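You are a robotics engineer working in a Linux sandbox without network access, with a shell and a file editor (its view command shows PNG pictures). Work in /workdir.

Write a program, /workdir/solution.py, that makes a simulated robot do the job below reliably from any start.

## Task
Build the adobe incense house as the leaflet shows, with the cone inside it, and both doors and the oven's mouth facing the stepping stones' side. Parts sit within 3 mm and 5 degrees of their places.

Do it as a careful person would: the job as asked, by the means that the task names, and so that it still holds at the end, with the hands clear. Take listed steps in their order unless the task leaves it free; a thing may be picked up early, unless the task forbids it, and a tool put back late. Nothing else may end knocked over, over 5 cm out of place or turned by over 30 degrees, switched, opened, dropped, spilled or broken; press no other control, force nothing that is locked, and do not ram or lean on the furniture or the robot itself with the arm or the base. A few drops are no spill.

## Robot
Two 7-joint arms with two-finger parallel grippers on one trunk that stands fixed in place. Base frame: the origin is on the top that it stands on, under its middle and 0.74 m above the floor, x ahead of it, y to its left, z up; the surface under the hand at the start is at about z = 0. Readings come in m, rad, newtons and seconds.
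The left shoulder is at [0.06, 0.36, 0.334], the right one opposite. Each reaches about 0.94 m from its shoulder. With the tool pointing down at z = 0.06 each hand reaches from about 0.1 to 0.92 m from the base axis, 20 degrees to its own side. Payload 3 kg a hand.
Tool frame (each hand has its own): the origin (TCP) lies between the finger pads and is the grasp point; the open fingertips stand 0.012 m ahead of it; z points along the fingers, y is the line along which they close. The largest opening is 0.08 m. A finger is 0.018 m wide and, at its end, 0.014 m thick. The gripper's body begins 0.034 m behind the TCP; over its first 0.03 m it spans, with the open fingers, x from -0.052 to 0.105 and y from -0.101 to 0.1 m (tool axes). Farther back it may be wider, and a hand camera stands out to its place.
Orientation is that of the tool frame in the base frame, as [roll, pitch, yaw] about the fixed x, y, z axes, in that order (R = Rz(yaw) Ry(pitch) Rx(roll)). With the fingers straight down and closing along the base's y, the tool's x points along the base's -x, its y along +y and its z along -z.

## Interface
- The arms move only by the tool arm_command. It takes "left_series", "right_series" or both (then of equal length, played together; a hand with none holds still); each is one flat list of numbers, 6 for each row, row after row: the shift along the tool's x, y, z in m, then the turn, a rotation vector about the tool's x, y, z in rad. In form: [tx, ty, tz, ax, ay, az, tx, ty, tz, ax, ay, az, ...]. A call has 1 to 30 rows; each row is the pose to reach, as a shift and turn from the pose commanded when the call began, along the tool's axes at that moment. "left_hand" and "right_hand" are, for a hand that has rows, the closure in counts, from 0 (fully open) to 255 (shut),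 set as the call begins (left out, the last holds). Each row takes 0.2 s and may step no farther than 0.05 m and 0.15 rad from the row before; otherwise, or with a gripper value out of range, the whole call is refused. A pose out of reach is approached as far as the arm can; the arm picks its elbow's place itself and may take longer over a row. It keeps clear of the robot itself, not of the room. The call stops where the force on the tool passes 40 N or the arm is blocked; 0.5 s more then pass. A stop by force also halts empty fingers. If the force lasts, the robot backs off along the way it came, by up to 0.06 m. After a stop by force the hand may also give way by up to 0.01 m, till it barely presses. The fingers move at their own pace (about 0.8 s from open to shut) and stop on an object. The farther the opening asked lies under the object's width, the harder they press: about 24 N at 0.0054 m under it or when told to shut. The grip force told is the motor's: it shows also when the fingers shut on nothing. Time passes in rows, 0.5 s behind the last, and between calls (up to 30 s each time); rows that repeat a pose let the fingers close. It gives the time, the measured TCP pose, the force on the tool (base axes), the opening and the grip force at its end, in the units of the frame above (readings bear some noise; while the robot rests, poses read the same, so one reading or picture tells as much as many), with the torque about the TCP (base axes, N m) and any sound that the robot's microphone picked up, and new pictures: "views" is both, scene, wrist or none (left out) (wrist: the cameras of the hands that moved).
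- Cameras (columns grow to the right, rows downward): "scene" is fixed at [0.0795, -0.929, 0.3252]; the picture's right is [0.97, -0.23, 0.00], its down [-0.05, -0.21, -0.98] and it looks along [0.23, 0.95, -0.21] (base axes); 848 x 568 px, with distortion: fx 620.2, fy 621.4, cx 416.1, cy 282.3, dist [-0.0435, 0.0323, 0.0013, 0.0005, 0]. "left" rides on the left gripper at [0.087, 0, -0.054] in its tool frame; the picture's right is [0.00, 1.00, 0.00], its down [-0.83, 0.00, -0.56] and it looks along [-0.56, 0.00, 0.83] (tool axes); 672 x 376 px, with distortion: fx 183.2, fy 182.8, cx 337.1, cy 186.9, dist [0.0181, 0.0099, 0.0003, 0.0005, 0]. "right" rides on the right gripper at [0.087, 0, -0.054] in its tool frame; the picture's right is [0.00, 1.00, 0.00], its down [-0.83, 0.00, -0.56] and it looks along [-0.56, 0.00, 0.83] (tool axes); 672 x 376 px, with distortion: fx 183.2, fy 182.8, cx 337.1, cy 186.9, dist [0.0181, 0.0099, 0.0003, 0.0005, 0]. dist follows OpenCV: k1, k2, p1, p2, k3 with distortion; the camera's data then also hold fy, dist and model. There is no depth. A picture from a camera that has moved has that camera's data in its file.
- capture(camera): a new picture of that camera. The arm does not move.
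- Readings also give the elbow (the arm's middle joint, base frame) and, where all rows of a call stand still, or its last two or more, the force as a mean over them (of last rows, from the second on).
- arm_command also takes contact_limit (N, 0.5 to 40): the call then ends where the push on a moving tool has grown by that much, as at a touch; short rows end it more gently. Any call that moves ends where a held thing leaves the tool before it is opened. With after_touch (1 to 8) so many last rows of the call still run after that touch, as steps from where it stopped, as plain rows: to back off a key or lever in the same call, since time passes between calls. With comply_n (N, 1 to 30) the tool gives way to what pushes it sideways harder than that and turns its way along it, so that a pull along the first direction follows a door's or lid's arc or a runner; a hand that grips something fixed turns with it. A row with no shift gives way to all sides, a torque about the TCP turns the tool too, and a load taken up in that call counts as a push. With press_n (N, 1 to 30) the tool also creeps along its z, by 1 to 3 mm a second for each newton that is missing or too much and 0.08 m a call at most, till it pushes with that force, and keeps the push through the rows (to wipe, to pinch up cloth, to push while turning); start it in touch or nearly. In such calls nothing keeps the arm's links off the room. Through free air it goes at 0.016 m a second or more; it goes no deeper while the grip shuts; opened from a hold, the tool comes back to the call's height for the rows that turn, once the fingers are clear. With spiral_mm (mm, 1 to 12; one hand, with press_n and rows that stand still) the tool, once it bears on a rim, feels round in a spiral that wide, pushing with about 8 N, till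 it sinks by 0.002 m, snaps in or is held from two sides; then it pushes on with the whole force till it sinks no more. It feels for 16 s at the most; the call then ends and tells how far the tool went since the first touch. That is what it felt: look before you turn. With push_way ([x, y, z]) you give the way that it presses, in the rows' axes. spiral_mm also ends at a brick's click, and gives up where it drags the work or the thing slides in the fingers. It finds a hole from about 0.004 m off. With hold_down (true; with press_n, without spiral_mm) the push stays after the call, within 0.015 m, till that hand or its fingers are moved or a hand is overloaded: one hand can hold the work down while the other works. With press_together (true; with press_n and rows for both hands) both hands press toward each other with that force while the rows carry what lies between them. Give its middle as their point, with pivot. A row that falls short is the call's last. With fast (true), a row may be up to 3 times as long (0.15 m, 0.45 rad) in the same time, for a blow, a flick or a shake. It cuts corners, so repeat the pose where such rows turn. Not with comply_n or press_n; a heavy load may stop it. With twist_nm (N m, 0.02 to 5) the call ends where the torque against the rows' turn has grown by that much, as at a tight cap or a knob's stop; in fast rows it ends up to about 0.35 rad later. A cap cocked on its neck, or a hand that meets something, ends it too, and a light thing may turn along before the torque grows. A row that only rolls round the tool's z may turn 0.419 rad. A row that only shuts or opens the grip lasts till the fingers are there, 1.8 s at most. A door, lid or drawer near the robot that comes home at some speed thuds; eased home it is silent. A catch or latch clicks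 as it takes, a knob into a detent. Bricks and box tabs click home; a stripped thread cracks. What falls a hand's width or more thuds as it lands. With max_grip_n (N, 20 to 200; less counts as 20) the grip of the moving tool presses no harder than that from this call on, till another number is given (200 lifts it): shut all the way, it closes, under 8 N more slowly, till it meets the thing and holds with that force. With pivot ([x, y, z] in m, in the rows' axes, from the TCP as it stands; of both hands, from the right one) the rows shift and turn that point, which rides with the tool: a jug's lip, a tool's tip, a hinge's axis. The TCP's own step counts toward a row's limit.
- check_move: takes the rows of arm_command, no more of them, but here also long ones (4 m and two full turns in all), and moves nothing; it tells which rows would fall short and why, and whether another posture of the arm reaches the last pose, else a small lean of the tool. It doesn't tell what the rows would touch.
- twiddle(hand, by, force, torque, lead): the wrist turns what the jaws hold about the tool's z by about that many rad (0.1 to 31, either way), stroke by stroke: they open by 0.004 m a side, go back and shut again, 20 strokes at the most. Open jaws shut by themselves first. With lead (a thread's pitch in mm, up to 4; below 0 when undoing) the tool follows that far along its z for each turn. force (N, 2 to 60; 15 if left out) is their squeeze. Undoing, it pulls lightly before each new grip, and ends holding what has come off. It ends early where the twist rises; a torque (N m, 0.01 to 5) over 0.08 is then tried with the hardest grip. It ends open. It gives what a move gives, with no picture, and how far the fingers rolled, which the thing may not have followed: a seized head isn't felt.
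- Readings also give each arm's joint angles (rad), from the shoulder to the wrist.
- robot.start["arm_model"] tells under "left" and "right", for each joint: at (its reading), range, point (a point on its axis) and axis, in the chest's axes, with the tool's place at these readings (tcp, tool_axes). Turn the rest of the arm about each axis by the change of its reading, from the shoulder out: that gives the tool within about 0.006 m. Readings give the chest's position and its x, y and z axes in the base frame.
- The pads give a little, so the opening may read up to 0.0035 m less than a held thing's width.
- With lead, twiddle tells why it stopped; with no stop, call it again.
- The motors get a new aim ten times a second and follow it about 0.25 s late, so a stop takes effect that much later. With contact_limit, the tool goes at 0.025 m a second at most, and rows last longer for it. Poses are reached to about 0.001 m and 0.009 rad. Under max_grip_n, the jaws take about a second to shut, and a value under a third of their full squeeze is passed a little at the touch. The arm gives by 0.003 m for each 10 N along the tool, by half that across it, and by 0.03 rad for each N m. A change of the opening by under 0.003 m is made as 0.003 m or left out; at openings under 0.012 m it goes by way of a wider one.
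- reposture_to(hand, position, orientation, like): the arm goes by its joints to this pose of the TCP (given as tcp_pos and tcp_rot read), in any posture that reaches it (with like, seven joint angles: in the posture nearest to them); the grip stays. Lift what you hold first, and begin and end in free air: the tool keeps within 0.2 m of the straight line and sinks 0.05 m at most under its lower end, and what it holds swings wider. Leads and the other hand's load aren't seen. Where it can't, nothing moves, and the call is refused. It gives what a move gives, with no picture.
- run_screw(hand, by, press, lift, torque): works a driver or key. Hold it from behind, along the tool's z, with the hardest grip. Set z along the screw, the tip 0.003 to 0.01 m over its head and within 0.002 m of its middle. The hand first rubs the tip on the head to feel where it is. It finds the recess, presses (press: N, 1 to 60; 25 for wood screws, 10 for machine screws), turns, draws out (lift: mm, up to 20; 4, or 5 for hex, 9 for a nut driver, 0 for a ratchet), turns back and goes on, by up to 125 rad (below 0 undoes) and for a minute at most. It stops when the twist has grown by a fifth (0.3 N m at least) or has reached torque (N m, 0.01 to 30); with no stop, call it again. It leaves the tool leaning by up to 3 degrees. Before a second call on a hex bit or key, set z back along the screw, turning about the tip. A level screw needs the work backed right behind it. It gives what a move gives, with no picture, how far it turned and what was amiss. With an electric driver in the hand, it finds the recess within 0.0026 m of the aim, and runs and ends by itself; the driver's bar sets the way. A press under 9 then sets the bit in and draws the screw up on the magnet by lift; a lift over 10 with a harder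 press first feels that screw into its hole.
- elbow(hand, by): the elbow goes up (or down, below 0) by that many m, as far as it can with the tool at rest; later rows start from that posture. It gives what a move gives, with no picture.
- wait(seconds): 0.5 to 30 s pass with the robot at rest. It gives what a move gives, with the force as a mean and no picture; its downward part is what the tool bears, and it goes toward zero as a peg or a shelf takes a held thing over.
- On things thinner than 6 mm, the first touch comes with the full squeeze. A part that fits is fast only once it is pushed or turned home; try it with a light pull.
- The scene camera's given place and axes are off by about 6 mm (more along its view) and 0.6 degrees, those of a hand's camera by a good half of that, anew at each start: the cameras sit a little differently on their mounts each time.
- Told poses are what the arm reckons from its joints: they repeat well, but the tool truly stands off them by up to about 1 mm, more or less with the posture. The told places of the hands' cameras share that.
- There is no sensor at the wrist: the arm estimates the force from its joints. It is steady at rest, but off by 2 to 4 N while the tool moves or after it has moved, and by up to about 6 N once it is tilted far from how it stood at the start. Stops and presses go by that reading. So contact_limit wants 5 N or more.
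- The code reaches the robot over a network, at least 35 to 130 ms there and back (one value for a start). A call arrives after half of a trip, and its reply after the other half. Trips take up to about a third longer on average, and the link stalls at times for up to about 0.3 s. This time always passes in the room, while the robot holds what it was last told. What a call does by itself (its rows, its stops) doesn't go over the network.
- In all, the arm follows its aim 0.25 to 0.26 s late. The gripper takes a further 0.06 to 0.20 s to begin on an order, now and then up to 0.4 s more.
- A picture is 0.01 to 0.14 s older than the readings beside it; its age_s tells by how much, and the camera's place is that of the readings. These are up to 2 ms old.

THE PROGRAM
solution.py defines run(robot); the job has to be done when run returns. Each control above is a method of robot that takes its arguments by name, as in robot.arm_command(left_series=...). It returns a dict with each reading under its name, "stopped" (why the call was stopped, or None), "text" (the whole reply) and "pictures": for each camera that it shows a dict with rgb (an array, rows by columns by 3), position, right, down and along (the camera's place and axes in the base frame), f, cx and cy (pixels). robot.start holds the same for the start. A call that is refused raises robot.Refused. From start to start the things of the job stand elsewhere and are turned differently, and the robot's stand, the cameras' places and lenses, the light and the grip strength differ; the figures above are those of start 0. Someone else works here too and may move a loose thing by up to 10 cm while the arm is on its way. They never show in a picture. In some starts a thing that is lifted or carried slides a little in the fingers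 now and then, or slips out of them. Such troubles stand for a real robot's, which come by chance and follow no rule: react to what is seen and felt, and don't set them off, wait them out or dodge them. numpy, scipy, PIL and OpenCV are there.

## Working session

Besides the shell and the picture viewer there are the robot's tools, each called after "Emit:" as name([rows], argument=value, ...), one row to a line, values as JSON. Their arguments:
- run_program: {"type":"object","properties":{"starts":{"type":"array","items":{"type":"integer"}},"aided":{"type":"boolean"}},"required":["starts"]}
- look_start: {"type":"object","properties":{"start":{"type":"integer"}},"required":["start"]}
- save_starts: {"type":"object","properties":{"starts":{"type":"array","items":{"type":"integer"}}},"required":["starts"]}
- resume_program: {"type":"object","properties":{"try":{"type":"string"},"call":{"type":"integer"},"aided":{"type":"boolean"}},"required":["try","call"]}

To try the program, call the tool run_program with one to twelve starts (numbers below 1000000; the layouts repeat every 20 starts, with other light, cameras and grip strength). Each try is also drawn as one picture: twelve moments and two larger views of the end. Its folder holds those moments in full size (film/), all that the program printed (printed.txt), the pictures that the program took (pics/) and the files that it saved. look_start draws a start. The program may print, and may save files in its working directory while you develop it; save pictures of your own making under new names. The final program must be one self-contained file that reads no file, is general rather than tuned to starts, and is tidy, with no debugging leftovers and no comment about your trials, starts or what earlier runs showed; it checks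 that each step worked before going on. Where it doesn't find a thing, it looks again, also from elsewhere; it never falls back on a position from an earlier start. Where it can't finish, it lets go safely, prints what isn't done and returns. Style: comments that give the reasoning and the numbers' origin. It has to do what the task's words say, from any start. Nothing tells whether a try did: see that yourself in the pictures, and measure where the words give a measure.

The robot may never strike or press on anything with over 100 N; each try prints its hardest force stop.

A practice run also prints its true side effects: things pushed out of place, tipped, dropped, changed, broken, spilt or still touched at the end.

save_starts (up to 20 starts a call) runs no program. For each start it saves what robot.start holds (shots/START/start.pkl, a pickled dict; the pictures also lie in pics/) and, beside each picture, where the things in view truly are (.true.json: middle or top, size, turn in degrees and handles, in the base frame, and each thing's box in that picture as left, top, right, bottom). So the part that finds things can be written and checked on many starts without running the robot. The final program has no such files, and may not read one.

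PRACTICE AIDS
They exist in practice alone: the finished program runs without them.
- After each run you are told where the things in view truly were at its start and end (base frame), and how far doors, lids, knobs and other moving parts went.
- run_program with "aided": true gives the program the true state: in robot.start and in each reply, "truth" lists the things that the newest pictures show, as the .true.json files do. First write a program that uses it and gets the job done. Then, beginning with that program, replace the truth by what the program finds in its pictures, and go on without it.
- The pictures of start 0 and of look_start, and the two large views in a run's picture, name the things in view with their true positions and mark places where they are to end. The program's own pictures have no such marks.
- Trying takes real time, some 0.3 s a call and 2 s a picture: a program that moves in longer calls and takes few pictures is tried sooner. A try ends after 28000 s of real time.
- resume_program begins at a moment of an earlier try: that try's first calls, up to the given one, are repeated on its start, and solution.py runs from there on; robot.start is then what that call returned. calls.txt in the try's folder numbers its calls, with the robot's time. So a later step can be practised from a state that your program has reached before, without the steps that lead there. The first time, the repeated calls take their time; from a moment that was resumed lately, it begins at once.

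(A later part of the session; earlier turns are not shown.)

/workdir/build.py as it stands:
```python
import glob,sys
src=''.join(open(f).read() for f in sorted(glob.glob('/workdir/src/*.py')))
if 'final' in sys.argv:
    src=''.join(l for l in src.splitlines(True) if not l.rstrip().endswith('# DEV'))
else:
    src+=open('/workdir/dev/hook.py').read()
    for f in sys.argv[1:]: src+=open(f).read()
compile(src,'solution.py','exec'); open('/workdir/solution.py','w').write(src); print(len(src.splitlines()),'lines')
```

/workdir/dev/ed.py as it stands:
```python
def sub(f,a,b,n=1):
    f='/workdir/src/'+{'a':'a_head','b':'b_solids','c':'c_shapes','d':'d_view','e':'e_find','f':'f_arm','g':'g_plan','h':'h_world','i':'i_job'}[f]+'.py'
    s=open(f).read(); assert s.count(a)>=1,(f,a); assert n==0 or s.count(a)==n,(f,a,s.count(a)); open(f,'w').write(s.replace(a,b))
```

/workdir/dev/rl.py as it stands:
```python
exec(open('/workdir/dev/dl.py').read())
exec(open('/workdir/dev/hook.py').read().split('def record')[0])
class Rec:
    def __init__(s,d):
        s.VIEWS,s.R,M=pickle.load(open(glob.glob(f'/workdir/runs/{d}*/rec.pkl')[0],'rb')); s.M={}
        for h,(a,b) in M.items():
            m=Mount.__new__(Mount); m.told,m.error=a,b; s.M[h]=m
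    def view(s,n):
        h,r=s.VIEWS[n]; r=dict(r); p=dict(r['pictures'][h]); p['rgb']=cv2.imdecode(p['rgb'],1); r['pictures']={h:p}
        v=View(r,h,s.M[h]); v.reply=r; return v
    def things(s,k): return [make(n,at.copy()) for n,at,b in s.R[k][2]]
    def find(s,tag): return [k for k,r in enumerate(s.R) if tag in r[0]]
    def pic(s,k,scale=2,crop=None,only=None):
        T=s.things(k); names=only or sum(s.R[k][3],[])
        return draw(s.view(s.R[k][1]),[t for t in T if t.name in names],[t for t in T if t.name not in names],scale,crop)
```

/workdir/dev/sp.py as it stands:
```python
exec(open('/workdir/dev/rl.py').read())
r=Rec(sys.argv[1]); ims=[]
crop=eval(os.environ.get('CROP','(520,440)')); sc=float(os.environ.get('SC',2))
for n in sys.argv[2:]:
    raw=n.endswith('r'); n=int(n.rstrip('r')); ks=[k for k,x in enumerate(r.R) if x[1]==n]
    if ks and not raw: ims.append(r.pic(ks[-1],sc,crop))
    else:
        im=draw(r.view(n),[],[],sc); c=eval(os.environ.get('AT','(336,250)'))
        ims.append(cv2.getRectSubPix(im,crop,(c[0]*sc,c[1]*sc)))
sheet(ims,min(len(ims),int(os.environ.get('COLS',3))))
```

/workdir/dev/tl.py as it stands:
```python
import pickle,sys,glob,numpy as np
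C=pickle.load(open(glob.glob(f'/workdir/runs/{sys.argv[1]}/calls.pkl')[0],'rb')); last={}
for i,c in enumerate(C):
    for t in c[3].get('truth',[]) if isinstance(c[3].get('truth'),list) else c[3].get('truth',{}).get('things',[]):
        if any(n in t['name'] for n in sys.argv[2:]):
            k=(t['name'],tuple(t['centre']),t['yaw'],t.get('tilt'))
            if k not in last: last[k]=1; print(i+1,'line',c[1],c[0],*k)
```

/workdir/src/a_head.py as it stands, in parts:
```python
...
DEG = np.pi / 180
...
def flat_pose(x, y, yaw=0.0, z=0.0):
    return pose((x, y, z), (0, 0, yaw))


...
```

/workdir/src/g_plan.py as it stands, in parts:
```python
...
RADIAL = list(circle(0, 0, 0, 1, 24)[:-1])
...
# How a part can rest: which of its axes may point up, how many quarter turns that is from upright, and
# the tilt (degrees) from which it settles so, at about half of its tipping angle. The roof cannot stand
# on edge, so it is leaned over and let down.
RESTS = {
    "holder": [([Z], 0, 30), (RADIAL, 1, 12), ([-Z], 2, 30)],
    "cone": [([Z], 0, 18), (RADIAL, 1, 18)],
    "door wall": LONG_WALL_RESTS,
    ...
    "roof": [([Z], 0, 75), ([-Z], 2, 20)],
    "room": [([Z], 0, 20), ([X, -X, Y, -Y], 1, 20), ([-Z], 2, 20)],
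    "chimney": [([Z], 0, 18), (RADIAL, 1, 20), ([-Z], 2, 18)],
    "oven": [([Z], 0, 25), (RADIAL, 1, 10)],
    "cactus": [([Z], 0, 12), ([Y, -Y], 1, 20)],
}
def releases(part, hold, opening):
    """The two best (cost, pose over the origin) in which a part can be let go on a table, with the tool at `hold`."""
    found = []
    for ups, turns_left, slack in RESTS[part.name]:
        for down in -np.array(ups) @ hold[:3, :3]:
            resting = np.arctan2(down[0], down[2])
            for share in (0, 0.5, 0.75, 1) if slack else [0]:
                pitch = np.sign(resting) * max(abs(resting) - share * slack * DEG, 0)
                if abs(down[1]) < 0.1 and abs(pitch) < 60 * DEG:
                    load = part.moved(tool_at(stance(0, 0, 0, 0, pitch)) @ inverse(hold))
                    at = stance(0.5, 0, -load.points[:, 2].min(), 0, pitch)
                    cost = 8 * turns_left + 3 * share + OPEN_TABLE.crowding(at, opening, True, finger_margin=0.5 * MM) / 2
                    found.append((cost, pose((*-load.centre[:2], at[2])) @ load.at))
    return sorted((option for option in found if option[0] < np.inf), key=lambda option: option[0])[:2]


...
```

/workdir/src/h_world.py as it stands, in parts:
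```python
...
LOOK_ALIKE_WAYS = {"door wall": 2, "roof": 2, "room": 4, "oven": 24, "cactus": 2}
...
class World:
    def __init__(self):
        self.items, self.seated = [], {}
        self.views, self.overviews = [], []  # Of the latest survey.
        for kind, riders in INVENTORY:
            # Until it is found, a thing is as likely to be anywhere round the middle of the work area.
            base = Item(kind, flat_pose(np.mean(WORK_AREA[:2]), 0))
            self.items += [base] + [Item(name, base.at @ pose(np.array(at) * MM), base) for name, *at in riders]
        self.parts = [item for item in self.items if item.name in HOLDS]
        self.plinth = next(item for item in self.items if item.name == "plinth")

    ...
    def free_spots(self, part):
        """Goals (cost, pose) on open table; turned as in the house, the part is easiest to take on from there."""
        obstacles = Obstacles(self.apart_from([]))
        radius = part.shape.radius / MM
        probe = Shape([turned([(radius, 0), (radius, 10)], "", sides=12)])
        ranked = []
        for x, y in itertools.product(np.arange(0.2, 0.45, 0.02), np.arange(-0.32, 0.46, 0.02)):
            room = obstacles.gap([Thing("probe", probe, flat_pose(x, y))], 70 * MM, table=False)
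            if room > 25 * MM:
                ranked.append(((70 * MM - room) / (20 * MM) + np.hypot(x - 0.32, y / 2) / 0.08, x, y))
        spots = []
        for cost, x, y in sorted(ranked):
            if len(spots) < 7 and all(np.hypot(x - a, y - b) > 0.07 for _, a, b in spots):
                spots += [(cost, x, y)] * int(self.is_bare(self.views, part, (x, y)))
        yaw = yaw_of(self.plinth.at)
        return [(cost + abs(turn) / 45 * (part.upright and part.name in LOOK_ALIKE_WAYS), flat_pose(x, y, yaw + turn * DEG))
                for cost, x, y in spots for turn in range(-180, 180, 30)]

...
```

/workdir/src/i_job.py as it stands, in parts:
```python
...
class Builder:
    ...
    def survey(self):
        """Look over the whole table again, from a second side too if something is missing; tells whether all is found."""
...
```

```bash
cd /workdir && python3 - <<'E'
exec(open('/workdir/dev/ed.py').read())
sub('g','cost = 8 * turns_left','cost = 30 * turns_left')
E
export OMP_NUM_THREADS=1; (timeout 560 python3 dev/t49.py 3 holder cone chimney cactus room > /tmp/o1 &  timeout 560 python3 dev/t49.py 3 roof "short wall" "plain wall" "door wall" > /tmp/o2; wait); cat /tmp/o1 /tmp/o2
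```

```text
== holder [ 0.0  1.0  0.0] tilt 90 [212.2 278.9 16.1 65.5 74.9 74.9]
  plan holder left cost 17.5 [221.8 280.2 22.6 7.7 -36.0 0.0] [420.3 284.7 19.2 -94.0 24.0 -0.0] 5 4 0.18
    hold [0.0 6.5 9.7 94.8 94.8 -48.3] w 32.2 released up [0.0, 0.5, 0.87] 23s
== holder [-0.0 -0.0 -1.0] tilt 180 [420.0 280.0 15.8 -64.4 168.1 0.0]
  plan holder left cost 81.3 [420.2 283.6 17.9 -93.1 27.0 0.0] [267.5 354.9 22.8 -34.0 -51.0 0.0] 5 4 0.18
    hold [-2.6 2.6 -2.1 31.7 -13.1 131.9] w 32.2 released up [-0.69, 0.69, -0.21] 23s
  plan holder right cost 65.8 [262.4 358.4 19.1 146.0 0.0 0.0] [317.1 180.2 19.1 -4.0 -0.0 0.0] 9 5 0.18
    hold [0.0 3.0 5.0 69.3 69.3 -69.3] w 32.2 released up [0.0, 1.0, -0.0] 24s
  plan holder right cost 64.8 [317.1 180.2 19.1 -4.0 -0.0 -0.0] [337.1 -139.8 19.1 -4.0 -0.0 -0.0] 8 5 0.18
    hold [0.0 3.0 5.0 69.3 69.3 -69.3] w 32.2 released up [-0.0, 1.0, 0.0] 17s
  plan holder left cost 16.4 [417.7 284.6 23.8 -64.0 15.0 -0.0] [363.4 357.7 22.7 -34.0 -45.0 -0.0] 6 3 0.18
    hold [0.0 7.7 13.1 80.2 -80.2 61.5] w 32.2 released up [-0.0, 0.5, 0.87] 29s
== cone [ 0.0  1.0  0.0] tilt 90 [247.2 270.4 7.3 47.6 95.5 95.5]
  plan cone left cost 21.0 [260.4 280.3 18.5 37.0 -45.0 -0.0] [405.9 288.7 21.4 -124.0 27.0 -0.0] 4 5 0.18
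    hold [-0.0 11.2 16.5 100.8 100.8 -41.8] w 14.6 released up [-0.0, 0.31, 0.95] 18s
== chimney [ 0.0  1.0  0.0] tilt 90 [219.2 207.0 11.1 3.9 125.5 125.5]
  plan chimney right cost 63.1 [219.9 219.0 19.1 86.4 0.0 -0.0] [299.0 160.1 19.1 -4.0 0.0 0.0] 8 4 0.18
    hold [-0.0 8.0 12.0 69.3 69.3 -69.3] w 22.2 released up [-0.0, 1.0, -0.0] 14s
  plan chimney right cost 63.5 [299.0 160.1 19.1 -4.0 -0.0 0.0] [220.4 239.1 19.1 116.0 0.0 -0.0] 8 4 0.18
    hold [0.0 8.0 12.0 69.3 69.3 -69.3] w 22.2 released up [0.0, 1.0, 0.0] 19s
  plan chimney right cost 62.8 [220.4 239.1 19.1 116.0 -0.0 0.0] [299.0 180.1 19.1 -4.0 -0.0 0.0] 8 4 0.18
    hold [0.0 8.0 12.0 69.3 69.3 -69.3] w 22.2 released up [-0.0, 1.0, 0.0] 20s
  plan chimney right cost 63.3 [299.0 180.1 19.1 -4.0 0.0 0.0] [199.0 220.1 19.1 -4.0 0.0 0.0] 8 3 0.18
    hold [0.0 8.0 12.0 69.3 69.3 -69.3] w 22.2 released up [0.0, 1.0, 0.0] 15s
== chimney [-0.0 -0.0 -1.0] tilt 180 [220.0 220.0 26.0 171.6 54.4 0.0]
  plan chimney left cost 75.1 [221.9 214.7 24.7 -69.8 -45.0 -0.0] [420.6 289.0 23.8 -94.0 25.0 -0.0] 6 4 0.18
    hold [-1.5 5.5 1.3 29.4 38.3 -70.9] w 22.2 released up [-0.24, 0.91, -0.34] 27s
  plan chimney left cost 63.7 [420.4 286.0 19.1 -94.0 -0.0 0.0] [337.4 -134.6 19.1 -64.0 -0.0 0.0] 5 5 0.18
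    hold [0.0 8.0 7.0 69.3 69.3 -69.3] w 22.2 released up [0.0, 1.0, 0.0] 19s
  plan chimney right cost 62.5 [337.4 -134.6 19.1 116.0 0.0 0.0] [277.4 185.4 19.1 116.0 0.0 0.0] 6 5 0.18
    hold [-0.0 8.0 7.0 69.3 -69.3 69.3] w 22.2 released up [0.0, 1.0, 0.0] 16s
  plan chimney right cost 63.5 [281.8 176.4 19.1 116.0 0.0 0.0] [221.8 256.4 19.1 116.0 -0.0 0.0] 8 3 0.18
    hold [0.0 8.0 17.0 69.3 -69.3 69.3] w 22.2 released up [-0.0, 1.0, -0.0] 16s
== cactus [ 0.0  1.0  0.0] tilt 99 [327.1 372.0 15.7 62.7 88.5 70.5]
  plan cactus left cost 24.5 [372.9 384.3 20.0 9.0 -44.7 -7.8] [440.6 288.6 50.2 -94.0 41.6 0.0] 5 4 0.18
    hold [0.0 11.3 46.3 95.1 95.1 -48.1] w 33.0 released up [0.0, 0.21, 0.98] 14s
== room [ 1.0  0.0  0.0] tilt 90 [372.5 -70.4 21.0 -32.5 -85.7 -32.5]
  plan room left cost 24.3 [365.0 -63.7 40.7 -41.6 15.0 -0.0] [389.5 341.7 22.8 -64.0 -55.0 -0.0] 7 5 0.18
    hold [19.7 0.0 10.1 -0.0 -105.0 -0.0] w 36.00000000000001 released up [0.34, -0.0, 0.94] 17s
== room [ 0.0  1.0  0.0] tilt 90 [346.6 -50.8 19.0 82.2 43.4 43.4]
  plan room right cost 18.5 [375.2 -70.4 31.7 145.6 36.0 0.0] [414.5 291.9 39.2 236.0 -44.0 -0.0] 6 5 0.18
    hold [0.0 12.7 34.7 94.8 -94.8 48.3] w 42.0 released up [0.0, 0.17, 0.98] 17s
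== room [-0.0 -0.0 -1.0] tilt 180 [419.8 300.4 32.5 -46.0 174.0 0.0]
  plan room left cost 72.8 [431.4 307.0 27.2 -150.4 27.0 0.0] [353.0 -59.0 39.8 -184.0 -48.0 -0.0] 5 5 0.18
    hold [-13.4 0.0 5.3 42.0 -0.0 175.0] w 36.00000000000001 released up [-0.97, 0.0, -0.26] 34s
  plan room left cost 63.2 [359.4 -69.5 38.0 -94.0 -0.0 0.0] [419.4 290.5 38.0 -94.0 -0.0 0.0] 7 5 0.18
    hold [-17.0 -10.0 16.3 69.3 69.3 69.3] w 32.5 released up [-1.0, 0.0, 0.0] 23s
  plan room left cost 13.0 [431.0 305.9 39.5 -154.0 36.0 0.0] [344.0 -58.4 34.8 -184.0 -44.0 -0.0] 4 5 0.18
    hold [-18.5 0.0 28.7 160.4 0.0 81.7] w 36.00000000000001 released up [-0.17, 0.0, 0.98] 30s
== roof [-0.0 -0.0 -1.0] tilt 173 [279.6 398.9 19.3 -99.5 143.3 5.8]
  plan roof left cost 130.7 [292.8 434.4 23.2 69.6 -15.0 -0.0] [461.3 331.6 20.1 56.0 -21.6 -0.0] 4 4 0.18
    hold [-38.1 0.0 0.5 -0.0 21.6 -0.0] w 54.0 released up [-0.0, -0.0, -1.0] 25s
  plan roof left cost 125.0 [440.0 300.0 20.3 -94.0 0.0 -0.0] [420.0 440.0 20.3 -94.0 0.0 0.0] 6 3 0.18
    hold [0.0 0.0 0.3 -0.0 -0.0 0.0] w 54.0 released up [0.0, -0.0, -1.0] 16s
  plan roof left cost 22.9 [458.0 414.4 19.1 -34.0 -45.0 0.0] [371.1 -241.7 87.7 -64.0 60.0 -0.0] 5 7 0.18
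    hold [-45.8 0.0 1.5 -0.0 45.0 0.0] w 54.0 released up [-0.97, -0.0, 0.26] 18s
== short wall [ 0.0  1.0  0.0] tilt 90 [417.7 324.8 5.0 85.6 32.8 32.8]
  plan short wall left cost 70.6 [460.1 277.6 14.3 -48.1 0.0 -0.0] [410.1 437.9 14.3 -4.0 -0.0 0.0] 6 4 0.18
    hold [-0.0 9.3 63.5 69.3 69.3 -69.3] w 54.0 released up [0.0, 1.0, 0.0] 14s
  plan short wall left cost 19.0 [405.6 438.2 16.2 -4.0 -45.0 0.0] [450.0 304.9 59.0 -154.0 45.0 -0.0] 5 5 0.18
    hold [0.0 11.2 59.0 100.8 100.8 -41.8] w 54.0 released up [-0.0, -0.0, 1.0] 10s
== short wall [ 1.0  0.0  0.0] tilt 90 [302.6 428.5 27.0 91.7 -51.5 91.7]
  plan short wall left cost 12.1 [335.3 375.0 32.7 -58.6 -45.0 -0.0] [445.1 302.5 62.7 -154.0 45.0 -0.0] 6 4 0.18
    hold [5.7 0.0 62.7 166.3 -0.0 -68.9] w 10.0 released up [-0.0, 0.0, 1.0] 16s
== plain wall [ 0.0  1.0  0.0] tilt 90 [314.7 387.1 5.0 9.8 122.5 122.5]
  plan plain wall left cost 78.9 [366.1 415.6 16.3 -9.2 -36.0 0.0] [451.5 302.2 102.2 -154.0 54.0 -0.0] 5 5 0.18
    hold [-46.2 11.3 36.4 86.8 28.2 28.2] w 60.7 released up [-1.0, -0.0, 0.0] 3s
  plan plain wall left cost 14.3 [451.3 276.8 104.1 -64.0 -45.0 -0.0] [303.3 401.1 59.1 -154.0 45.0 0.0] 5 3 0.18
    hold [-48.1 0.0 59.1 0.0 135.0 0.0] w 10.0 released up [-0.0, 0.0, 1.0] 17s
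== door wall [-0.0 -1.0 -0.0] tilt 90 [300.8 447.3 5.0 -34.0 107.2 -107.2]
  plan door wall left cost 133.3 [327.5 425.2 15.7 35.2 -15.0 -0.0] [446.5 303.1 26.4 26.0 -5.0 0.0] 5 4 0.18
    hold [-9.1 -10.7 33.4 -89.4 11.8 -11.8] w 66.7 released up [-0.17, -0.98, 0.0] 3s
  plan door wall left cost 80.1 [446.5 286.5 16.2 -64.0 -45.0 -0.0] [290.6 419.3 71.0 -184.0 45.0 0.0] 5 5 0.18
    hold [-15.0 -11.2 33.4 -84.9 35.2 -35.2] w 66.7 released up [-1.0, 0.0, -0.0] 7s
  plan door wall left cost 15.2 [281.3 445.7 104.1 86.0 -45.0 0.0] [483.5 360.6 59.1 -154.0 45.0 -0.0] 4 6 0.18
    hold [-48.1 -0.0 59.1 0.0 135.0 0.0] w 10.0 released up [0.0, -0.0, 1.0] 20s
== door wall [ 1.0  0.0  0.0] tilt 90 [314.8 452.9 56.0 75.2 -65.3 75.2]
  plan door wall right cost 14.7 [323.1 394.4 104.1 98.1 45.0 0.0] [397.0 298.5 59.1 206.0 -45.0 0.0] 9 5 0.25
    hold [48.1 0.0 59.1 -0.0 -135.0 0.0] w 10.0 released up [-0.0, 0.0, 1.0] 18s
```

```bash
cd /workdir && python3 - <<'E'
exec(open('/workdir/dev/ed.py').read())
sub('g','at about half of its tipping angle','at about 60 % of its tipping angle')
sub('g','''    "holder": [([Z], 0, 30), (RADIAL, 1, 12), ([-Z], 2, 30)],
    "cone": [([Z], 0, 18), (RADIAL, 1, 18)],''','''    "holder": [([Z], 0, 36), (RADIAL, 1, 14), ([-Z], 2, 36)],
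    "cone": [([Z], 0, 20), (RADIAL, 1, 20)],''')
sub('g','''    "room": [([Z], 0, 20), ([X, -X, Y, -Y], 1, 20), ([-Z], 2, 20)],
    "chimney": [([Z], 0, 18), (RADIAL, 1, 20), ([-Z], 2, 18)],
    "oven": [([Z], 0, 25), (RADIAL, 1, 10)],
    "cactus": [([Z], 0, 12), ([Y, -Y], 1, 20)],''','''    "room": [([Z], 0, 26), ([X, -X, Y, -Y], 1, 22), ([-Z], 2, 26)],
    "chimney": [([Z], 0, 24), (RADIAL, 1, 26), ([-Z], 2, 22)],
    "oven": [([Z], 0, 30), (RADIAL, 1, 10)],
    "cactus": [([Z], 0, 16), ([Y, -Y], 1, 20)],''')
sub('h','''        return [(cost + abs(turn) / 45 * (part.upright and part.name in LOOK_ALIKE_WAYS), flat_pose(x, y, yaw + turn * DEG))
                for cost, x, y in spots for turn in range(-180, 180, 30)]''','''        # A little chance keeps a part from going to and fro between two spots, neither of which serves.
        return [(cost + abs(turn) / 45 * (part.upright and part.name in LOOK_ALIKE_WAYS) + self.chance.uniform(0, 2),
                 flat_pose(x, y, yaw + turn * DEG)) for cost, x, y in spots for turn in range(-180, 180, 30)]''')
sub('h','''        self.views, self.overviews = [], []  # Of the latest survey.
''','''        self.views, self.overviews = [], []  # Of the latest survey.
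        self.chance = np.random.default_rng(0)
''')
E
python3 build.py; cp -r src dev/src_v4; export OMP_NUM_THREADS=1; (timeout 3000 python3 dev/t49.py 7 > /tmp/o1 2>&1 &)
```

```text
2460 lines
```

Emit:
run_program(starts=[80,82,89,93,71,76], aided=true)

```text
start 80: the program ran to its end; ended at 2252 s after 1441 calls; force stops 0; side effects: none; picture: runs/022_start80/film.png
truly, at the start (base frame, m): clay yard plinth middle [0.269, -0.019, 0.007], turned -92.0 degrees; door wall middle [0.305, 0.186, 0.042], turned -81.0 degrees; plain wall middle [0.348, 0.193, 0.042], turned -81.0 degrees; short wall middle [0.386, 0.236, 0.042], turned -81.0 degrees; short wall middle [0.397, 0.165, 0.042], turned -81.0 degrees; roof beam middle [0.235, -0.244, 0.019], turned 3.0 degrees; roof beam middle [0.237, -0.282, 0.019], turned 3.0 degrees; roof beam middle [0.239, -0.32, 0.019], turned 3.0 degrees; flat roof middle [0.502, -0.318, 0.011], turned -152.0 degrees; upper room middle [0.136, -0.136, 0.016], turned 35.0 degrees; chimney pot middle [0.131, 0.103, 0.013], turned 37.0 degrees; incense holder middle [0.186, 0.329, 0.008], turned -169.0 degrees; incense cone middle [0.479, 0.198, 0.016], turned 120.0 degrees; dome oven middle [0.392, -0.132, 0.02], turned -114.0 degrees; clay cactus middle [0.411, 0.053, 0.034], turned 150.0 degrees; adobe house leaflet middle [0.581, -0.043, 0.133], turned -87.0 degrees
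truly, at the end (base frame, m): clay yard plinth middle [0.268, -0.019, 0.007], turned -92.0 degrees; door wall middle [0.251, 0.018, 0.041], turned -92.0 degrees; plain wall middle [0.317, 0.016, 0.041], turned -92.0 degrees; short wall middle [0.283, -0.035, 0.041], turned -2.0 degrees; short wall middle [0.285, 0.068, 0.041], turned -2.0 degrees; roof beam middle [0.284, 0.043, 0.059], turned -1.0 degrees; roof beam middle [0.281, -0.009, 0.059], turned -3.0 degrees; roof beam middle [0.283, 0.018, 0.059], turned -2.0 degrees; flat roof middle [0.284, 0.016, 0.074], turned -92.0 degrees; upper room middle [0.285, 0.035, 0.087], turned -92.0 degrees; chimney pot middle [0.316, -0.466, 0.015], turned 138.0 degrees; incense holder middle [0.284, 0.017, 0.015], turned 109.0 degrees; dome oven middle [0.392, -0.132, 0.02], turned -114.0 degrees; clay cactus middle [0.411, 0.053, 0.034], turned 150.0 degrees; extruder leaflet middle [0.584, -0.675, 0.133], turned -90.0 degrees; candle middle [0.297, 0.711, 0.04], turned -90.0 degrees
real 3045 cpu 290 seated 11 troubles ['the chimney pot does not go in.', 'the right arm stopped: stopped in row 13 (right hand): the held thing left the tool; the commanded pose is now the measured one.', 'no arm can take the short wall where it stands.', 'no arm can take the chimney where it stands.', 'no arm can take the chimney where it stands.', "the chimney is out of the right arm's reach."] ['Not done: chimney pot, dome oven, cactus.']

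start 82: the program ran to its end; ended at 1264 s after 704 calls; force stops 0; side effects: none; picture: runs/022_start82/film.png
truly, at the start (base frame, m): clay yard plinth middle [0.21, -0.13, 0.007], turned -92.0 degrees; door wall middle [0.276, 0.073, 0.042], turned -91.0 degrees; plain wall middle [0.32, 0.073, 0.042], turned -91.0 degrees; short wall middle [0.365, 0.109, 0.042], turned -91.0 degrees; short wall middle [0.364, 0.037, 0.042], turned -91.0 degrees; roof beam middle [0.249, -0.302, 0.019], turned -32.0 degrees; roof beam middle [0.228, -0.334, 0.019], turned -32.0 degrees; roof beam middle [0.208, -0.366, 0.019], turned -32.0 degrees; flat roof middle [0.359, -0.305, 0.011], turned -98.0 degrees; upper room middle [0.377, -0.07, 0.016], turned -6.0 degrees; chimney pot middle [0.356, -0.396, 0.013], turned 63.0 degrees; incense holder middle [0.174, 0.099, 0.008], turned -76.0 degrees; adobe house leaflet middle [0.526, -0.23, 0.133], turned -87.0 degrees; slotted drying block middle [0.32, 0.073, 0.008], turned -91.0 degrees; extruder barrel middle [0.335, -0.52, 0.05], turned -90.0 degrees; ribbed drying board middle [0.228, -0.334, 0.007], turned -122.0 degrees
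truly, at the end (base frame, m): clay yard plinth middle [0.21, -0.13, 0.007], turned -92.0 degrees; door wall middle [0.16, -0.092, 0.019], turned -92.0 degrees; plain wall middle [0.258, -0.096, 0.041], turned -92.0 degrees; short wall middle [0.365, 0.109, 0.042], turned -91.0 degrees; short wall middle [0.4, 0.26, 0.033], turned -32.0 degrees; roof beam middle [0.249, -0.302, 0.019], turned -32.0 degrees; roof beam middle [0.228, -0.334, 0.019], turned -32.0 degrees; roof beam middle [0.208, -0.366, 0.019], turned -32.0 degrees; flat roof middle [0.359, -0.305, 0.011], turned -98.0 degrees; upper room middle [0.377, -0.07, 0.016], turned -6.0 degrees; chimney pot middle [0.356, -0.396, 0.013], turned 63.0 degrees; incense holder middle [0.225, -0.095, 0.015], turned -138.0 degrees; incense cone middle [0.225, -0.095, 0.031], turned 103.0 degrees; dome oven middle [0.073, -0.242, 0.02], turned 69.0 degrees; clay cactus middle [0.057, -0.13, 0.034], turned 120.0 degrees; extruder leaflet middle [0.534, -0.775, 0.133], turned -90.0 degrees
real 1953 cpu 261 seated 3 troubles ['the left wall does not go in.', 'no arm can take the door wall where it stands.', 'no arm can take the door wall where it stands.', 'no arm can take the door wall where it stands.', 'no arm can take the door wall where it stands.', 'no arm can take the door wall where it stands.'] ['Not done: door wall, left wall, right wall, left beam, right beam, middle beam, ']

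start 89: the program ran to its end; ended at 1382 s after 800 calls; force stops 0; side effects: none; picture: runs/022_start89/film.png
truly, at the start (base frame, m): clay yard plinth middle [0.263, -0.086, 0.007], turned -70.0 degrees; door wall middle [0.385, 0.151, 0.042], turned -69.0 degrees; plain wall middle [0.426, 0.166, 0.042], turned -69.0 degrees; short wall middle [0.455, 0.216, 0.042], turned -69.0 degrees; short wall middle [0.48, 0.148, 0.042], turned -69.0 degrees; roof beam middle [0.301, -0.249, 0.019], turned -4.0 degrees; roof beam middle [0.299, -0.287, 0.019], turned -4.0 degrees; roof beam middle [0.296, -0.325, 0.019], turned -4.0 degrees; flat roof middle [0.434, -0.166, 0.011], turned 149.0 degrees; upper room middle [0.282, 0.214, 0.016], turned -48.0 degrees; chimney pot middle [0.31, 0.135, 0.013], turned 35.0 degrees; incense holder middle [0.41, -0.075, 0.008], turned -61.0 degrees; incense cone middle [0.46, -0.023, 0.016], turned -139.0 degrees; dome oven middle [0.324, -0.386, 0.02], turned -170.0 degrees; clay cactus middle [0.438, -0.274, 0.034], turned 38.0 degrees; slotted drying block middle [0.426, 0.166, 0.008], turned -69.0 degrees
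truly, at the end (base frame, m): clay yard plinth middle [0.263, -0.086, 0.007], turned -70.0 degrees; door wall middle [0.232, -0.058, 0.041], turned -69.0 degrees; plain wall middle [0.294, -0.036, 0.041], turned -70.0 degrees; short wall middle [0.281, -0.096, 0.041], turned -159.0 degrees; short wall middle [0.246, 0.0, 0.041], turned -160.0 degrees; roof beam middle [0.255, -0.022, 0.059], turned 19.0 degrees; roof beam middle [0.273, -0.071, 0.059], turned 21.0 degrees; roof beam middle [0.263, -0.047, 0.059], turned 20.0 degrees; flat roof middle [0.264, -0.048, 0.074], turned -69.0 degrees; upper room middle [0.258, -0.031, 0.087], turned -70.0 degrees; chimney pot middle [0.278, -0.072, 0.084], turned 28.0 degrees; dome oven middle [0.258, -0.159, 0.027], turned -70.0 degrees; clay cactus middle [0.319, -0.137, 0.041], turned -70.0 degrees; extruder leaflet middle [0.634, -0.725, 0.133], turned -90.0 degrees; candle middle [0.347, 0.661, 0.04], turned -90.0 degrees; candle middle [0.347, 0.609, 0.04], turned -90.0 degrees
real 1960 cpu 186 seated 14 troubles ['the chimney is not where it was seen.'] []

start 93: the program ran to its end; ended at 1590 s after 904 calls; force stops 0; side effects: none; picture: runs/022_start93/film.png
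truly, at the start (base frame, m): clay yard plinth middle [0.28, -0.084, 0.007], turned -91.0 degrees; door wall middle [0.39, 0.098, 0.042], turned -90.0 degrees; plain wall middle [0.434, 0.098, 0.042], turned -90.0 degrees; short wall middle [0.478, 0.134, 0.042], turned -90.0 degrees; short wall middle [0.478, 0.062, 0.042], turned -90.0 degrees; roof beam middle [0.278, -0.23, 0.019], turned 1.0 degrees; roof beam middle [0.279, -0.268, 0.019], turned 1.0 degrees; roof beam middle [0.279, -0.306, 0.019], turned 1.0 degrees; flat roof middle [0.445, -0.4, 0.011], turned -3.0 degrees; upper room middle [0.478, -0.038, 0.016], turned 74.0 degrees; incense holder middle [0.371, 0.266, 0.008], turned 155.0 degrees; incense cone middle [0.315, 0.198, 0.016], turned 70.0 degrees; dome oven middle [0.432, -0.168, 0.02], turned 45.0 degrees; clay cactus middle [0.484, -0.311, 0.034], turned 73.0 degrees; extruder barrel middle [0.435, -0.47, 0.05], turned -90.0 degrees; adobe house leaflet middle [0.622, -0.075, 0.133], turned -90.0 degrees
truly, at the end (base frame, m): clay yard plinth middle [0.281, -0.085, 0.007], turned -91.0 degrees; door wall middle [0.262, -0.049, 0.041], turned -91.0 degrees; plain wall middle [0.329, -0.05, 0.041], turned -91.0 degrees; short wall middle [0.294, -0.1, 0.041], turned 179.0 degrees; short wall middle [0.296, 0.001, 0.041], turned 0.0 degrees; roof beam middle [0.296, -0.023, 0.059], turned -1.0 degrees; roof beam middle [0.295, -0.076, 0.059], turned -1.0 degrees; roof beam middle [0.295, -0.05, 0.059], turned 0.0 degrees; flat roof middle [0.294, -0.049, 0.074], turned -91.0 degrees; upper room middle [0.294, -0.031, 0.087], turned -90.0 degrees; chimney pot middle [0.298, -0.076, 0.084], turned 51.0 degrees; dome oven middle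 [0.251, -0.151, 0.027], turned -94.0 degrees; clay cactus middle [0.315, -0.153, 0.041], turned -91.0 degrees; extruder leaflet middle [0.634, -0.725, 0.133], turned -90.0 degrees; candle middle [0.347, 0.609, 0.04], turned -90.0 degrees; coil die middle [0.424, -0.56, 0.023], turned -90.0 degrees
real 2264 cpu 191 seated 14 troubles ['the upper room does not go in.'] []

start 71: the program ran to its end; ended at 1422 s after 814 calls; force stops 0; side effects: none; picture: runs/022_start71/film.png
truly, at the start (base frame, m): clay yard plinth middle [0.192, -0.044, 0.007], turned -176.0 degrees; door wall middle [0.38, 0.164, 0.042], turned -105.0 degrees; plain wall middle [0.423, 0.153, 0.042], turned -105.0 degrees; short wall middle [0.475, 0.177, 0.042], turned -105.0 degrees; short wall middle [0.456, 0.107, 0.042], turned -105.0 degrees; roof beam middle [0.216, -0.21, 0.019], turned 18.0 degrees; roof beam middle [0.228, -0.246, 0.019], turned 18.0 degrees; roof beam middle [0.24, -0.282, 0.019], turned 18.0 degrees; flat roof middle [0.448, -0.183, 0.011], turned -128.0 degrees; upper room middle [0.369, -0.072, 0.016], turned 115.0 degrees; chimney pot middle [0.332, -0.013, 0.013], turned 4.0 degrees; incense holder middle [0.306, 0.166, 0.008], turned 12.0 degrees; incense cone middle [0.533, 0.226, 0.016], turned 168.0 degrees; dome oven middle [0.433, 0.024, 0.02], turned 144.0 degrees; clay cactus middle [0.477, -0.089, 0.034], turned 107.0 degrees; adobe house leaflet middle [0.642, -0.046, 0.133], turned -90.0 degrees
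truly, at the end (base frame, m): clay yard plinth middle [0.192, -0.044, 0.007], turned -176.0 degrees; door wall middle [0.227, -0.022, 0.041], turned -175.0 degrees; plain wall middle [0.233, -0.116, 0.017], turned -176.0 degrees; short wall middle [0.475, 0.177, 0.042], turned -105.0 degrees; short wall middle [0.261, 0.22, 0.033], turned -116.0 degrees; roof beam middle [0.216, -0.21, 0.019], turned 18.0 degrees; roof beam middle [0.228, -0.246, 0.019], turned 18.0 degrees; roof beam middle [0.24, -0.282, 0.019], turned 18.0 degrees; flat roof middle [0.448, -0.183, 0.011], turned -128.0 degrees; upper room middle [0.369, -0.072, 0.016], turned 115.0 degrees; chimney pot middle [0.332, -0.013, 0.013], turned 4.0 degrees; incense holder middle [0.229, -0.055, 0.015], turned 14.0 degrees; incense cone middle [0.229, -0.055, 0.031], turned 157.0 degrees; dome oven middle [0.433, 0.024, 0.02], turned 144.0 degrees; clay cactus middle [0.477, -0.089, 0.034], turned 107.0 degrees; extruder leaflet middle [0.634, -0.725, 0.133], turned -90.0 degrees
real 2233 cpu 321 seated 3 troubles ['the plinth is not where it was seen.', 'no arm can take the plain wall where it stands.', 'no arm can take the plain wall where it stands.', 'no arm can take the plain wall where it stands.', 'no arm can take the plain wall where it stands.', 'no arm can take the plain wall where it stands.'] ['Not done: plain wall, left wall, right wall, left beam, right beam, middle beam,']

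start 76: the program ran to its end; ended at 1248 s after 709 calls; force stops 0; side effects: none; picture: runs/022_start76/film.png
truly, at the start (base frame, m): clay yard plinth middle [0.247, -0.026, 0.007], turned -1.0 degrees; door wall middle [0.388, 0.279, 0.042], turned -121.0 degrees; plain wall middle [0.426, 0.256, 0.042], turned -121.0 degrees; short wall middle [0.482, 0.264, 0.042], turned -121.0 degrees; short wall middle [0.445, 0.202, 0.042], turned -121.0 degrees; roof beam middle [0.287, -0.173, 0.019], turned -19.0 degrees; roof beam middle [0.275, -0.209, 0.019], turned -19.0 degrees; roof beam middle [0.262, -0.244, 0.019], turned -19.0 degrees; flat roof middle [0.414, -0.215, 0.011], turned -22.0 degrees; upper room middle [0.281, 0.244, 0.016], turned -57.0 degrees; chimney pot middle [0.486, 0.009, 0.013], turned 98.0 degrees; incense holder middle [0.499, -0.069, 0.008], turned -22.0 degrees; incense cone middle [0.269, 0.144, 0.016], turned 69.0 degrees; dome oven middle [0.393, 0.107, 0.02], turned -67.0 degrees; clay cactus middle [0.409, -0.048, 0.034], turned -159.0 degrees; adobe house leaflet middle [0.639, 0.019, 0.133], turned -91.0 degrees
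truly, at the end (base frame, m): clay yard plinth middle [0.247, -0.026, 0.007], turned -1.0 degrees; door wall middle [0.21, -0.076, 0.019], turned -1.0 degrees; plain wall middle [0.212, 0.022, 0.041], turned 179.0 degrees; short wall middle [0.482, 0.264, 0.042], turned -121.0 degrees; short wall middle [0.44, 0.44, 0.033], turned -91.0 degrees; roof beam middle [0.287, -0.173, 0.019], turned -19.0 degrees; roof beam middle [0.275, -0.209, 0.019], turned -19.0 degrees; roof beam middle [0.262, -0.244, 0.019], turned -19.0 degrees; flat roof middle [0.414, -0.215, 0.011], turned -22.0 degrees; upper room middle [0.281, 0.244, 0.016], turned -57.0 degrees; chimney pot middle [0.486, 0.009, 0.013], turned 98.0 degrees; incense holder middle [0.211, -0.011, 0.015], turned -17.0 degrees; dome oven middle [0.393, 0.107, 0.02], turned -67.0 degrees; clay cactus middle [0.409, -0.048, 0.034], turned -159.0 degrees; extruder leaflet middle [0.634, -0.625, 0.133], turned -90.0 degrees; screw block middle [0.46, -0.795, 0.018], turned -90.0 degrees
real 1938 cpu 283 seated 3 troubles ['the left wall does not go in.', 'no arm can take the door wall where it stands.', 'no arm can take the door wall where it stands.', 'no arm can take the door wall where it stands.', 'no arm can take the door wall where it stands.', 'no arm can take the door wall where it stands.'] ['Not done: door wall, left wall, right wall, left beam, right beam, middle beam, ']
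```

```bash
cd /workdir; for s in 82 71 76; do echo "#### $s"; awk '/^== left wall/{c++} c==1' runs/022_start$s/log.txt | cut -c1-230 | head -60; done
```

```text
#### 82
== left wall 415.8
  plan short wall left cost 0.7 [364.5 36.4 58.0 -90.3 -0.0 0.0] [227.5 -43.7 56.6 -182.2 0.2 0.1] 6 4 0.18
     measure short wall #46 | short wall 64 0.95 [-0.2 -2.4 0.1 -0.0 0.0 -0.3]
       newest 63 0.92
     measure short wall #47 | short wall 143 0.94 [0.0 2.7 0.6 0.0 0.0 -0.2]
       newest 82 0.90
     feel [-0.4 0.3 0.2 -0.1 0.2 -0.1] False [1.8, -0.1, 3.7] 0.022
     measure short wall #48 | short wall 180 0.99 [-0.0 -0.0 0.7 -0.0 0.0 0.2]
       newest 46 0.96
     trim [-0.3 0.3 0.2 -0.3 0.2 -0.1]
   grip short wall 0.0098 22.9 [1.8, -0.2, 3.8]
     held 1.00 [0.1 -0.0 -0.1 0.0 -0.0 -0.0]
     track #50 0.96 0.96 
     house #50 | plinth 475 0.88 [-0.1 -0.2 -0.1 0.1 -0.0 0.2]
     guides  | door wall 128 0.84 [0.0 0.0 -0.0 -0.0 0.0 -0.3] | plain wall 134 0.89 [0.0 0.1 -0.0 -0.0 -0.0 -0.2]
     feel [-0.6 0.6 0.0 -0.2 -0.2 -0.5] False [1.6, 1.8, 4.0] 0.0098
     track #51 0.92 0.92 
     house #51 | plinth 480 0.91 [-0.1 0.3 0.2 0.1 -0.1 0.0]
     guides  | door wall 134 0.85 [0.0 0.1 -0.0 -0.0 0.0 -0.2] | plain wall 140 0.89 [0.0 -0.0 0.0 -0.0 0.0 -0.1]
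     lean [ 0.0  0.0]
     trim [-0.1 0.1 -0.3 0.0 0.2 -0.1]
     feel [0.4 0.3 -0.0 0.0 0.2 -0.1] False [0.9, 1.4, 3.3] 0.0098
   lowered left wall: 30.0 mm left (0, 0) 0.0
     track #52 1.00 1.00 
     house #52 | plinth 186 0.98 [-0.3 -0.3 0.1 0.2 0.0 0.1]
     lean [ 0.3  0.3]
     trim [0.2 -0.5 0.1 -0.0 -0.1 0.0]
     feel [-0.0 -0.3 -0.1 -0.0 -0.1 0.0] False [0.3, 1.1, 2.4] 0.0098
   lowered left wall: 9.9 mm left (0, 0) 0.0
     track #53 1.00 1.00 
     house #53 | plinth 157 0.76 [0.4 -1.1 0.1 0.2 0.1 1.0]
     lean [-2.2  2.5]
     trim [0.1 0.3 0.4 -0.0 0.1 0.2]
      call 276 arm_command stopped in row 9 (left hand): the force on the tool changed by as much as was asked; the commanded pose now lies on the row's line, as far along as the tool got []
     feel [0.3 -0.3 7.1 -0.0 -0.2 0.3] True [2.2, 0.2, 4.9] 0.0098
   lowered left wall: 5.6 mm left (0, 0) -0.9
     track #54 1.00 1.00 
     house #54 | plinth 155 0.76 [0.3 -0.0 0.3 0.0 0.1 -0.1]
     lean [ 2.1  2.3]
     trim [0.0 -0.2 -0.0 -0.0 -0.1 -0.1]
      call 282 arm_command stopped in row 7 (left hand): the force on the tool changed by as much as was asked; the commanded pose now lies on the row's line, as far along as the tool got []
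     feel [0.3 -0.3 7.3 -0.0 0.0 0.3] True [1.6, 1.2, 4.6] 0.0098
   lowered left wall: 5.8 mm left (0, 0) -1.7
     track #55 1.00 1.00 
     house #55 | plinth 158 0.79 [-0.3 0.2 -0.1 0.1 0.0 0.0]
     lean [-4.5  2.3]
     trim [-0.4 -0.3 0.5 0.4 0.1 0.4]
      call 289 arm_command stopped in row 6 (left hand): the force on the tool changed by as much as was asked; the commanded pose now lies on the row's line, as far along as the tool got []
     feel [-0.3 -0.1 7.5 -0.1 0.2 0.3] True [0.6, -0.3, 4.4] 0.0098
   lowered left wall: 6.0 mm left (-0.8, 0) -2.5
     track #56 1.00 1.00 
     house #56 | plinth 161 0.81 [0.1 0.0 0.0 0.0 0.0 0.0]
     lean [-4.5  2.5]
     trim [0.3 -0.6 -0.3 -0.1 0.3 0.3]
      call 296 arm_command stopped in row 6 (left hand): the force on the tool changed by as much as was asked; the commanded pose now lies on the row's line, as far along as the tool got []
     feel [0.7 -0.5 7.4 -0.1 0.3 0.3] True [-0.2, 0.1, 4.7] 0.0098
   lowered left wall: 5.9 mm left (0.8, 0) -3.4
     track #57 1.00 1.00 
     house #57 | plinth 163 0.81 [-0.0 -0.2 -0.2 -0.1 0.0 -0.2]
     lean [-4.9  2.1]
#### 71
== left wall 407.2
  plan short wall right cost 0.2 [456.3 107.9 58.5 75.6 0.0 0.0] [279.4 -52.5 56.4 93.6 0.2 0.1] 7 4 0.18
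     measure short wall #46 | short wall 72 0.96 [-0.0 0.3 -0.0 0.0 0.0 0.1]
       newest 72 0.93
     measure short wall #47 | short wall 152 0.90 [-0.2 -0.5 0.4 -0.0 0.0 0.1]
       newest 80 0.85
     feel [0.1 0.4 0.6 -0.0 -0.2 -0.2] False [1.4, -0.9, 2.1] 0.0218
     measure short wall #48 | short wall 241 0.93 [-0.0 0.0 0.4 -0.0 0.0 -0.2]
       newest 90 0.99
     trim [0.1 0.3 0.6 0.2 -0.2 -0.2]
   grip short wall 0.01 24.2 [1.4, 0.0, 1.6]
     held 1.00 [-0.5 -0.1 0.2 -0.0 -0.0 0.0]
     track #50 0.99 0.99 
     house #50 | plinth 461 0.89 [0.5 0.6 0.1 0.3 -0.2 0.3]
     guides  | door wall 125 0.87 [-0.0 0.1 -0.0 -0.0 0.0 -0.3] | plain wall 127 0.92 [0.0 0.0 0.0 -0.0 0.0 -0.2]
     feel [-1.0 -0.2 -0.0 0.2 0.3 -0.2] False [2.6, -0.7, 2.3] 0.01
     track #51 0.99 0.99 
     house #51 | plinth 470 0.88 [-0.1 -0.3 -0.1 -0.0 0.0 -0.0]
     guides  | door wall 125 0.90 [-0.0 0.1 -0.0 -0.0 0.0 -0.3] | plain wall 136 0.84 [0.0 0.1 0.0 -0.0 -0.0 -0.2]
     lean [ 0.0  0.0]
     trim [0.3 0.5 0.6 0.2 -0.3 0.1]
     feel [0.1 -0.5 0.2 0.2 0.1 -0.0] False [1.6, 0.1, 0.3] 0.01
   lowered left wall: 30.2 mm left (0, 0) 0.0
     track #52 0.98 0.98 
     house #52 | plinth 189 0.98 [-0.1 0.1 0.3 0.2 -0.1 0.0]
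     lean [-0.3  0.4]
     trim [0.1 0.3 0.7 0.1 -0.1 0.3]
     feel [-0.3 -0.3 -0.4 0.1 -0.1 -0.0] False [2.3, -1.2, 1.4] 0.0096
   lowered left wall: 9.6 mm left (0, 0) 0.0
     track #53 0.97 0.97 
     house #53 | plinth 157 0.75 [0.3 -1.8 0.2 0.2 0.0 0.8]
     lean [-2.7  2.8]
     trim [0.5 -0.0 -0.1 -0.3 0.2 0.0]
      call 281 arm_command stopped in row 8 (right hand): the force on the tool changed by as much as was asked; the commanded pose now lies on the row's line, as far along as the tool got []
     feel [-0.2 -0.3 6.8 0.1 0.0 -0.1] True [0.4, -0.9, 1.8] 0.0096
   lowered left wall: 5.3 mm left (0, 0) -1.0
     track #54 0.95 0.95 
     house #54 | plinth 160 0.82 [-0.7 -1.1 0.0 -0.1 -0.1 -0.9]
     lean [-2.4  3.1]
     trim [0.6 0.4 0.2 -0.2 0.1 0.2]
      call 288 arm_command stopped in row 11 (right hand): the force on the tool changed by as much as was asked; the commanded pose now lies on the row's line, as far along as the tool got []
     feel [-0.2 -0.3 2.2 0.1 0.1 -0.1] True [2.0, -0.2, 2.0] 0.01
   lowered left wall: 0.7 mm left (0, 0) -1.9
     house #55 | plinth 483 0.76 [-0.2 0.3 0.5 0.2 0.1 0.1]
     seated #55 | short wall 43 1.00 [0.2 0.1 -0.0 -0.1 -0.0 0.1]
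   seated left wall: 0.85 [2.1 -0.3 -0.8 0.2 0.5 0.1]
The left wall sits too far off its place; setting it in anew.
     posture right [0.503, -0.262, -1.182, 2.096, -0.265, 1.159, -1.777]
#### 76
== left wall 428.2
  plan short wall left cost 0.4 [444.6 202.8 58.8 -121.1 -0.0 -0.0] [160.1 -9.8 57.1 -90.9 0.3 -0.1] 5 5 0.18
     measure short wall #48 | short wall 57 0.98 [-0.1 0.0 -0.0 -0.0 -0.0 -0.3]
       newest 57 0.96
     measure short wall #49 | short wall 124 0.94 [-0.1 -0.4 0.2 -0.0 -0.0 0.2]
       newest 75 0.83
     feel [-0.4 0.6 0.2 0.0 0.1 0.1] False [-0.7, 1.5, 1.9] 0.0218
     measure short wall #50 | short wall 171 0.91 [-0.1 0.0 0.2 -0.0 -0.0 0.1]
       newest 38 0.97
     trim [-0.1 0.6 0.3 0.4 0.1 0.1]
   grip short wall 0.0098 43.1 [-0.3, 1.5, 0.9]
     held 1.00 [0.2 -0.1 0.3 -0.0 -0.0 -0.0]
     track #52 0.89 0.89 
     house #52 | plinth 462 0.78 [0.1 0.3 -0.0 0.1 -0.1 0.0]
     guides  | door wall 122 0.70 [-0.0 0.2 -0.0 -0.0 0.0 -0.2] | plain wall 127 0.84 [-0.1 0.1 -0.0 0.0 -0.0 0.1]
     feel [-1.0 -0.3 -0.0 -0.1 -0.0 0.1] False [0.5, 1.8, 1.2] 0.0098
     track #53 0.92 0.92 
     house #53 | plinth 462 0.77 [-0.1 -0.0 0.1 -0.0 -0.1 -0.0]
     guides  | door wall 125 0.78 [-0.0 0.1 -0.0 -0.0 0.0 -0.2] | plain wall 131 0.84 [-0.0 0.0 -0.0 0.0 -0.0 0.1]
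     lean [ 0.0  0.0]
     trim [-0.4 -0.1 0.5 -0.1 -0.0 0.0]
     feel [-0.5 0.4 0.4 -0.1 -0.0 0.0] False [-0.3, 1.1, 0.6] 0.0098
   lowered left wall: 30.4 mm left (0, 0) 0.0
     track #54 0.98 0.98 
     house #54 | plinth 182 0.86 [0.3 -1.8 0.3 0.3 -0.0 0.8]
     lean [-2.5  2.6]
     trim [-0.2 -0.3 0.4 0.2 0.3 0.0]
     feel [0.7 0.5 -0.3 0.1 -0.4 0.3] False [0.2, 1.5, 0.5] 0.0098
   lowered left wall: 9.7 mm left (0, 0) -1.8
     track #55 1.00 1.00 
     house #55 | plinth 162 0.79 [0.4 -0.3 -0.2 0.2 0.1 0.0]
     lean [-3.6  3.5]
     trim [-0.2 0.4 -0.2 0.0 0.1 -0.1]
      call 288 arm_command stopped in row 6 (left hand): the force on the tool changed by as much as was asked; the commanded pose now lies on the row's line, as far along as the tool got []
     feel [0.2 -0.4 7.3 0.0 0.1 -0.1] True [0.1, 1.5, 1.4] 0.0098
   lowered left wall: 5.8 mm left (0, 0) -2.9
     track #56 0.97 0.97 
     house #56 | plinth 164 0.83 [-0.7 -0.8 0.4 0.1 -0.0 -0.9]
     lean [-2.6  3.9]
     trim [0.4 -0.1 0.7 -0.3 0.2 -0.3]
      call 295 arm_command stopped in row 6 (left hand): the force on the tool changed by as much as was asked; the commanded pose now lies on the row's line, as far along as the tool got []
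     feel [-0.1 -0.1 7.1 -0.3 0.1 -0.1] True [-1.0, 1.5, -0.1] 0.0098
   lowered left wall: 5.6 mm left (0, 0) -4.0
     track #57 1.00 1.00 
     house #57 | plinth 171 0.84 [-0.3 0.3 -0.0 -0.1 0.0 0.0]
     lean [-3.9  3.5]
     trim [-0.1 0.3 -0.2 0.1 0.0 -0.0]
      call 300 arm_command stopped in row 7 (left hand): the force on the tool changed by as much as was asked; the commanded pose now lies on the row's line, as far along as the tool got []
     feel [0.1 -0.1 7.2 0.1 0.2 -0.1] True [-0.8, 1.7, 1.6] 0.0098
   lowered left wall: 5.7 mm left (-0.8, 0) -5.0
     track #58 0.97 0.97 
     house #58 | plinth 167 0.75 [-0.4 1.3 -0.3 0.0 -0.0 -0.8]
     lean [-4.9  1.6]
     trim [-0.2 0.4 -0.1 0.1 0.0 0.2]
      call 305 arm_command stopped in row 5 (left hand): the force on the tool changed by as much as was asked; the commanded pose now lies on the row's line, as far along as the tool got []
     feel [-0.1 0.4 7.3 0.0 -0.0 0.3] True [-0.8, 0.8, 1.2] 0.0098
   lowered left wall: 5.8 mm left (0.8, 0) -5.7
     track #59 0.97 0.97 
     house #59 | plinth 168 0.73 [0.2 0.1 0.1 0.2 -0.0 -0.0]
     lean [-1.7  1.6]
```

```bash
cd /workdir && CROP="(760,600)" SC=2 COLS=2 python3 dev/sp.py 022_start82 52 53 54 55; python3 dev/tl.py 022_start82 "door wall" "plain wall" plinth | head -30
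```

```text
1 line 0 arm_command clay yard plinth (0.21, -0.13, 0.007) -92.0 0
1 line 0 arm_command door wall (0.276, 0.073, 0.042) -91.0 0
1 line 0 arm_command plain wall (0.32, 0.073, 0.042) -91.0 0
169 line 88 arm_command door wall (0.276, 0.073, 0.042) -90.0 0
172 line 90 arm_command door wall (0.276, 0.073, 0.054) -90.0 0
173 line 90 arm_command door wall (0.276, 0.074, 0.099) -90.0 0
175 line 90 arm_command door wall (0.192, -0.092, 0.092) -92.0 1
176 line 90 wait door wall (0.192, -0.093, 0.092) -92.0 1
179 line 92 arm_command door wall (0.192, -0.093, 0.051) -92.0 0
183 line 95 arm_command door wall (0.192, -0.094, 0.051) -92.0 1
184 line 95 arm_command door wall (0.192, -0.093, 0.051) -92.0 1
185 line 96 arm_command door wall (0.192, -0.094, 0.041) -92.0 0
212 line 112 arm_command plain wall (0.321, 0.073, 0.042) -90.0 0
215 line 114 arm_command plain wall (0.32, 0.073, 0.054) -90.0 0
216 line 114 arm_command plain wall (0.32, 0.073, 0.099) -90.0 0
218 line 114 arm_command plain wall (0.258, -0.095, 0.12) -92.0 1
221 line 116 arm_command plain wall (0.258, -0.096, 0.12) -92.0 1
222 line 116 arm_command plain wall (0.259, -0.095, 0.05) -92.0 0
225 line 119 arm_command plain wall (0.258, -0.096, 0.051) -92.0 1
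226 line 119 arm_command plain wall (0.257, -0.096, 0.05) -92.0 1
227 line 120 arm_command plain wall (0.258, -0.096, 0.041) -92.0 0
275 line 159 arm_command door wall (0.192, -0.094, 0.041) -91.0 0
277 line 163 arm_command door wall (0.19, -0.094, 0.041) -91.0 4
280 line 166 arm_command door wall (0.19, -0.094, 0.041) -91.0 3
283 line 170 arm_command door wall (0.16, -0.092, 0.019) -92.0 90
```

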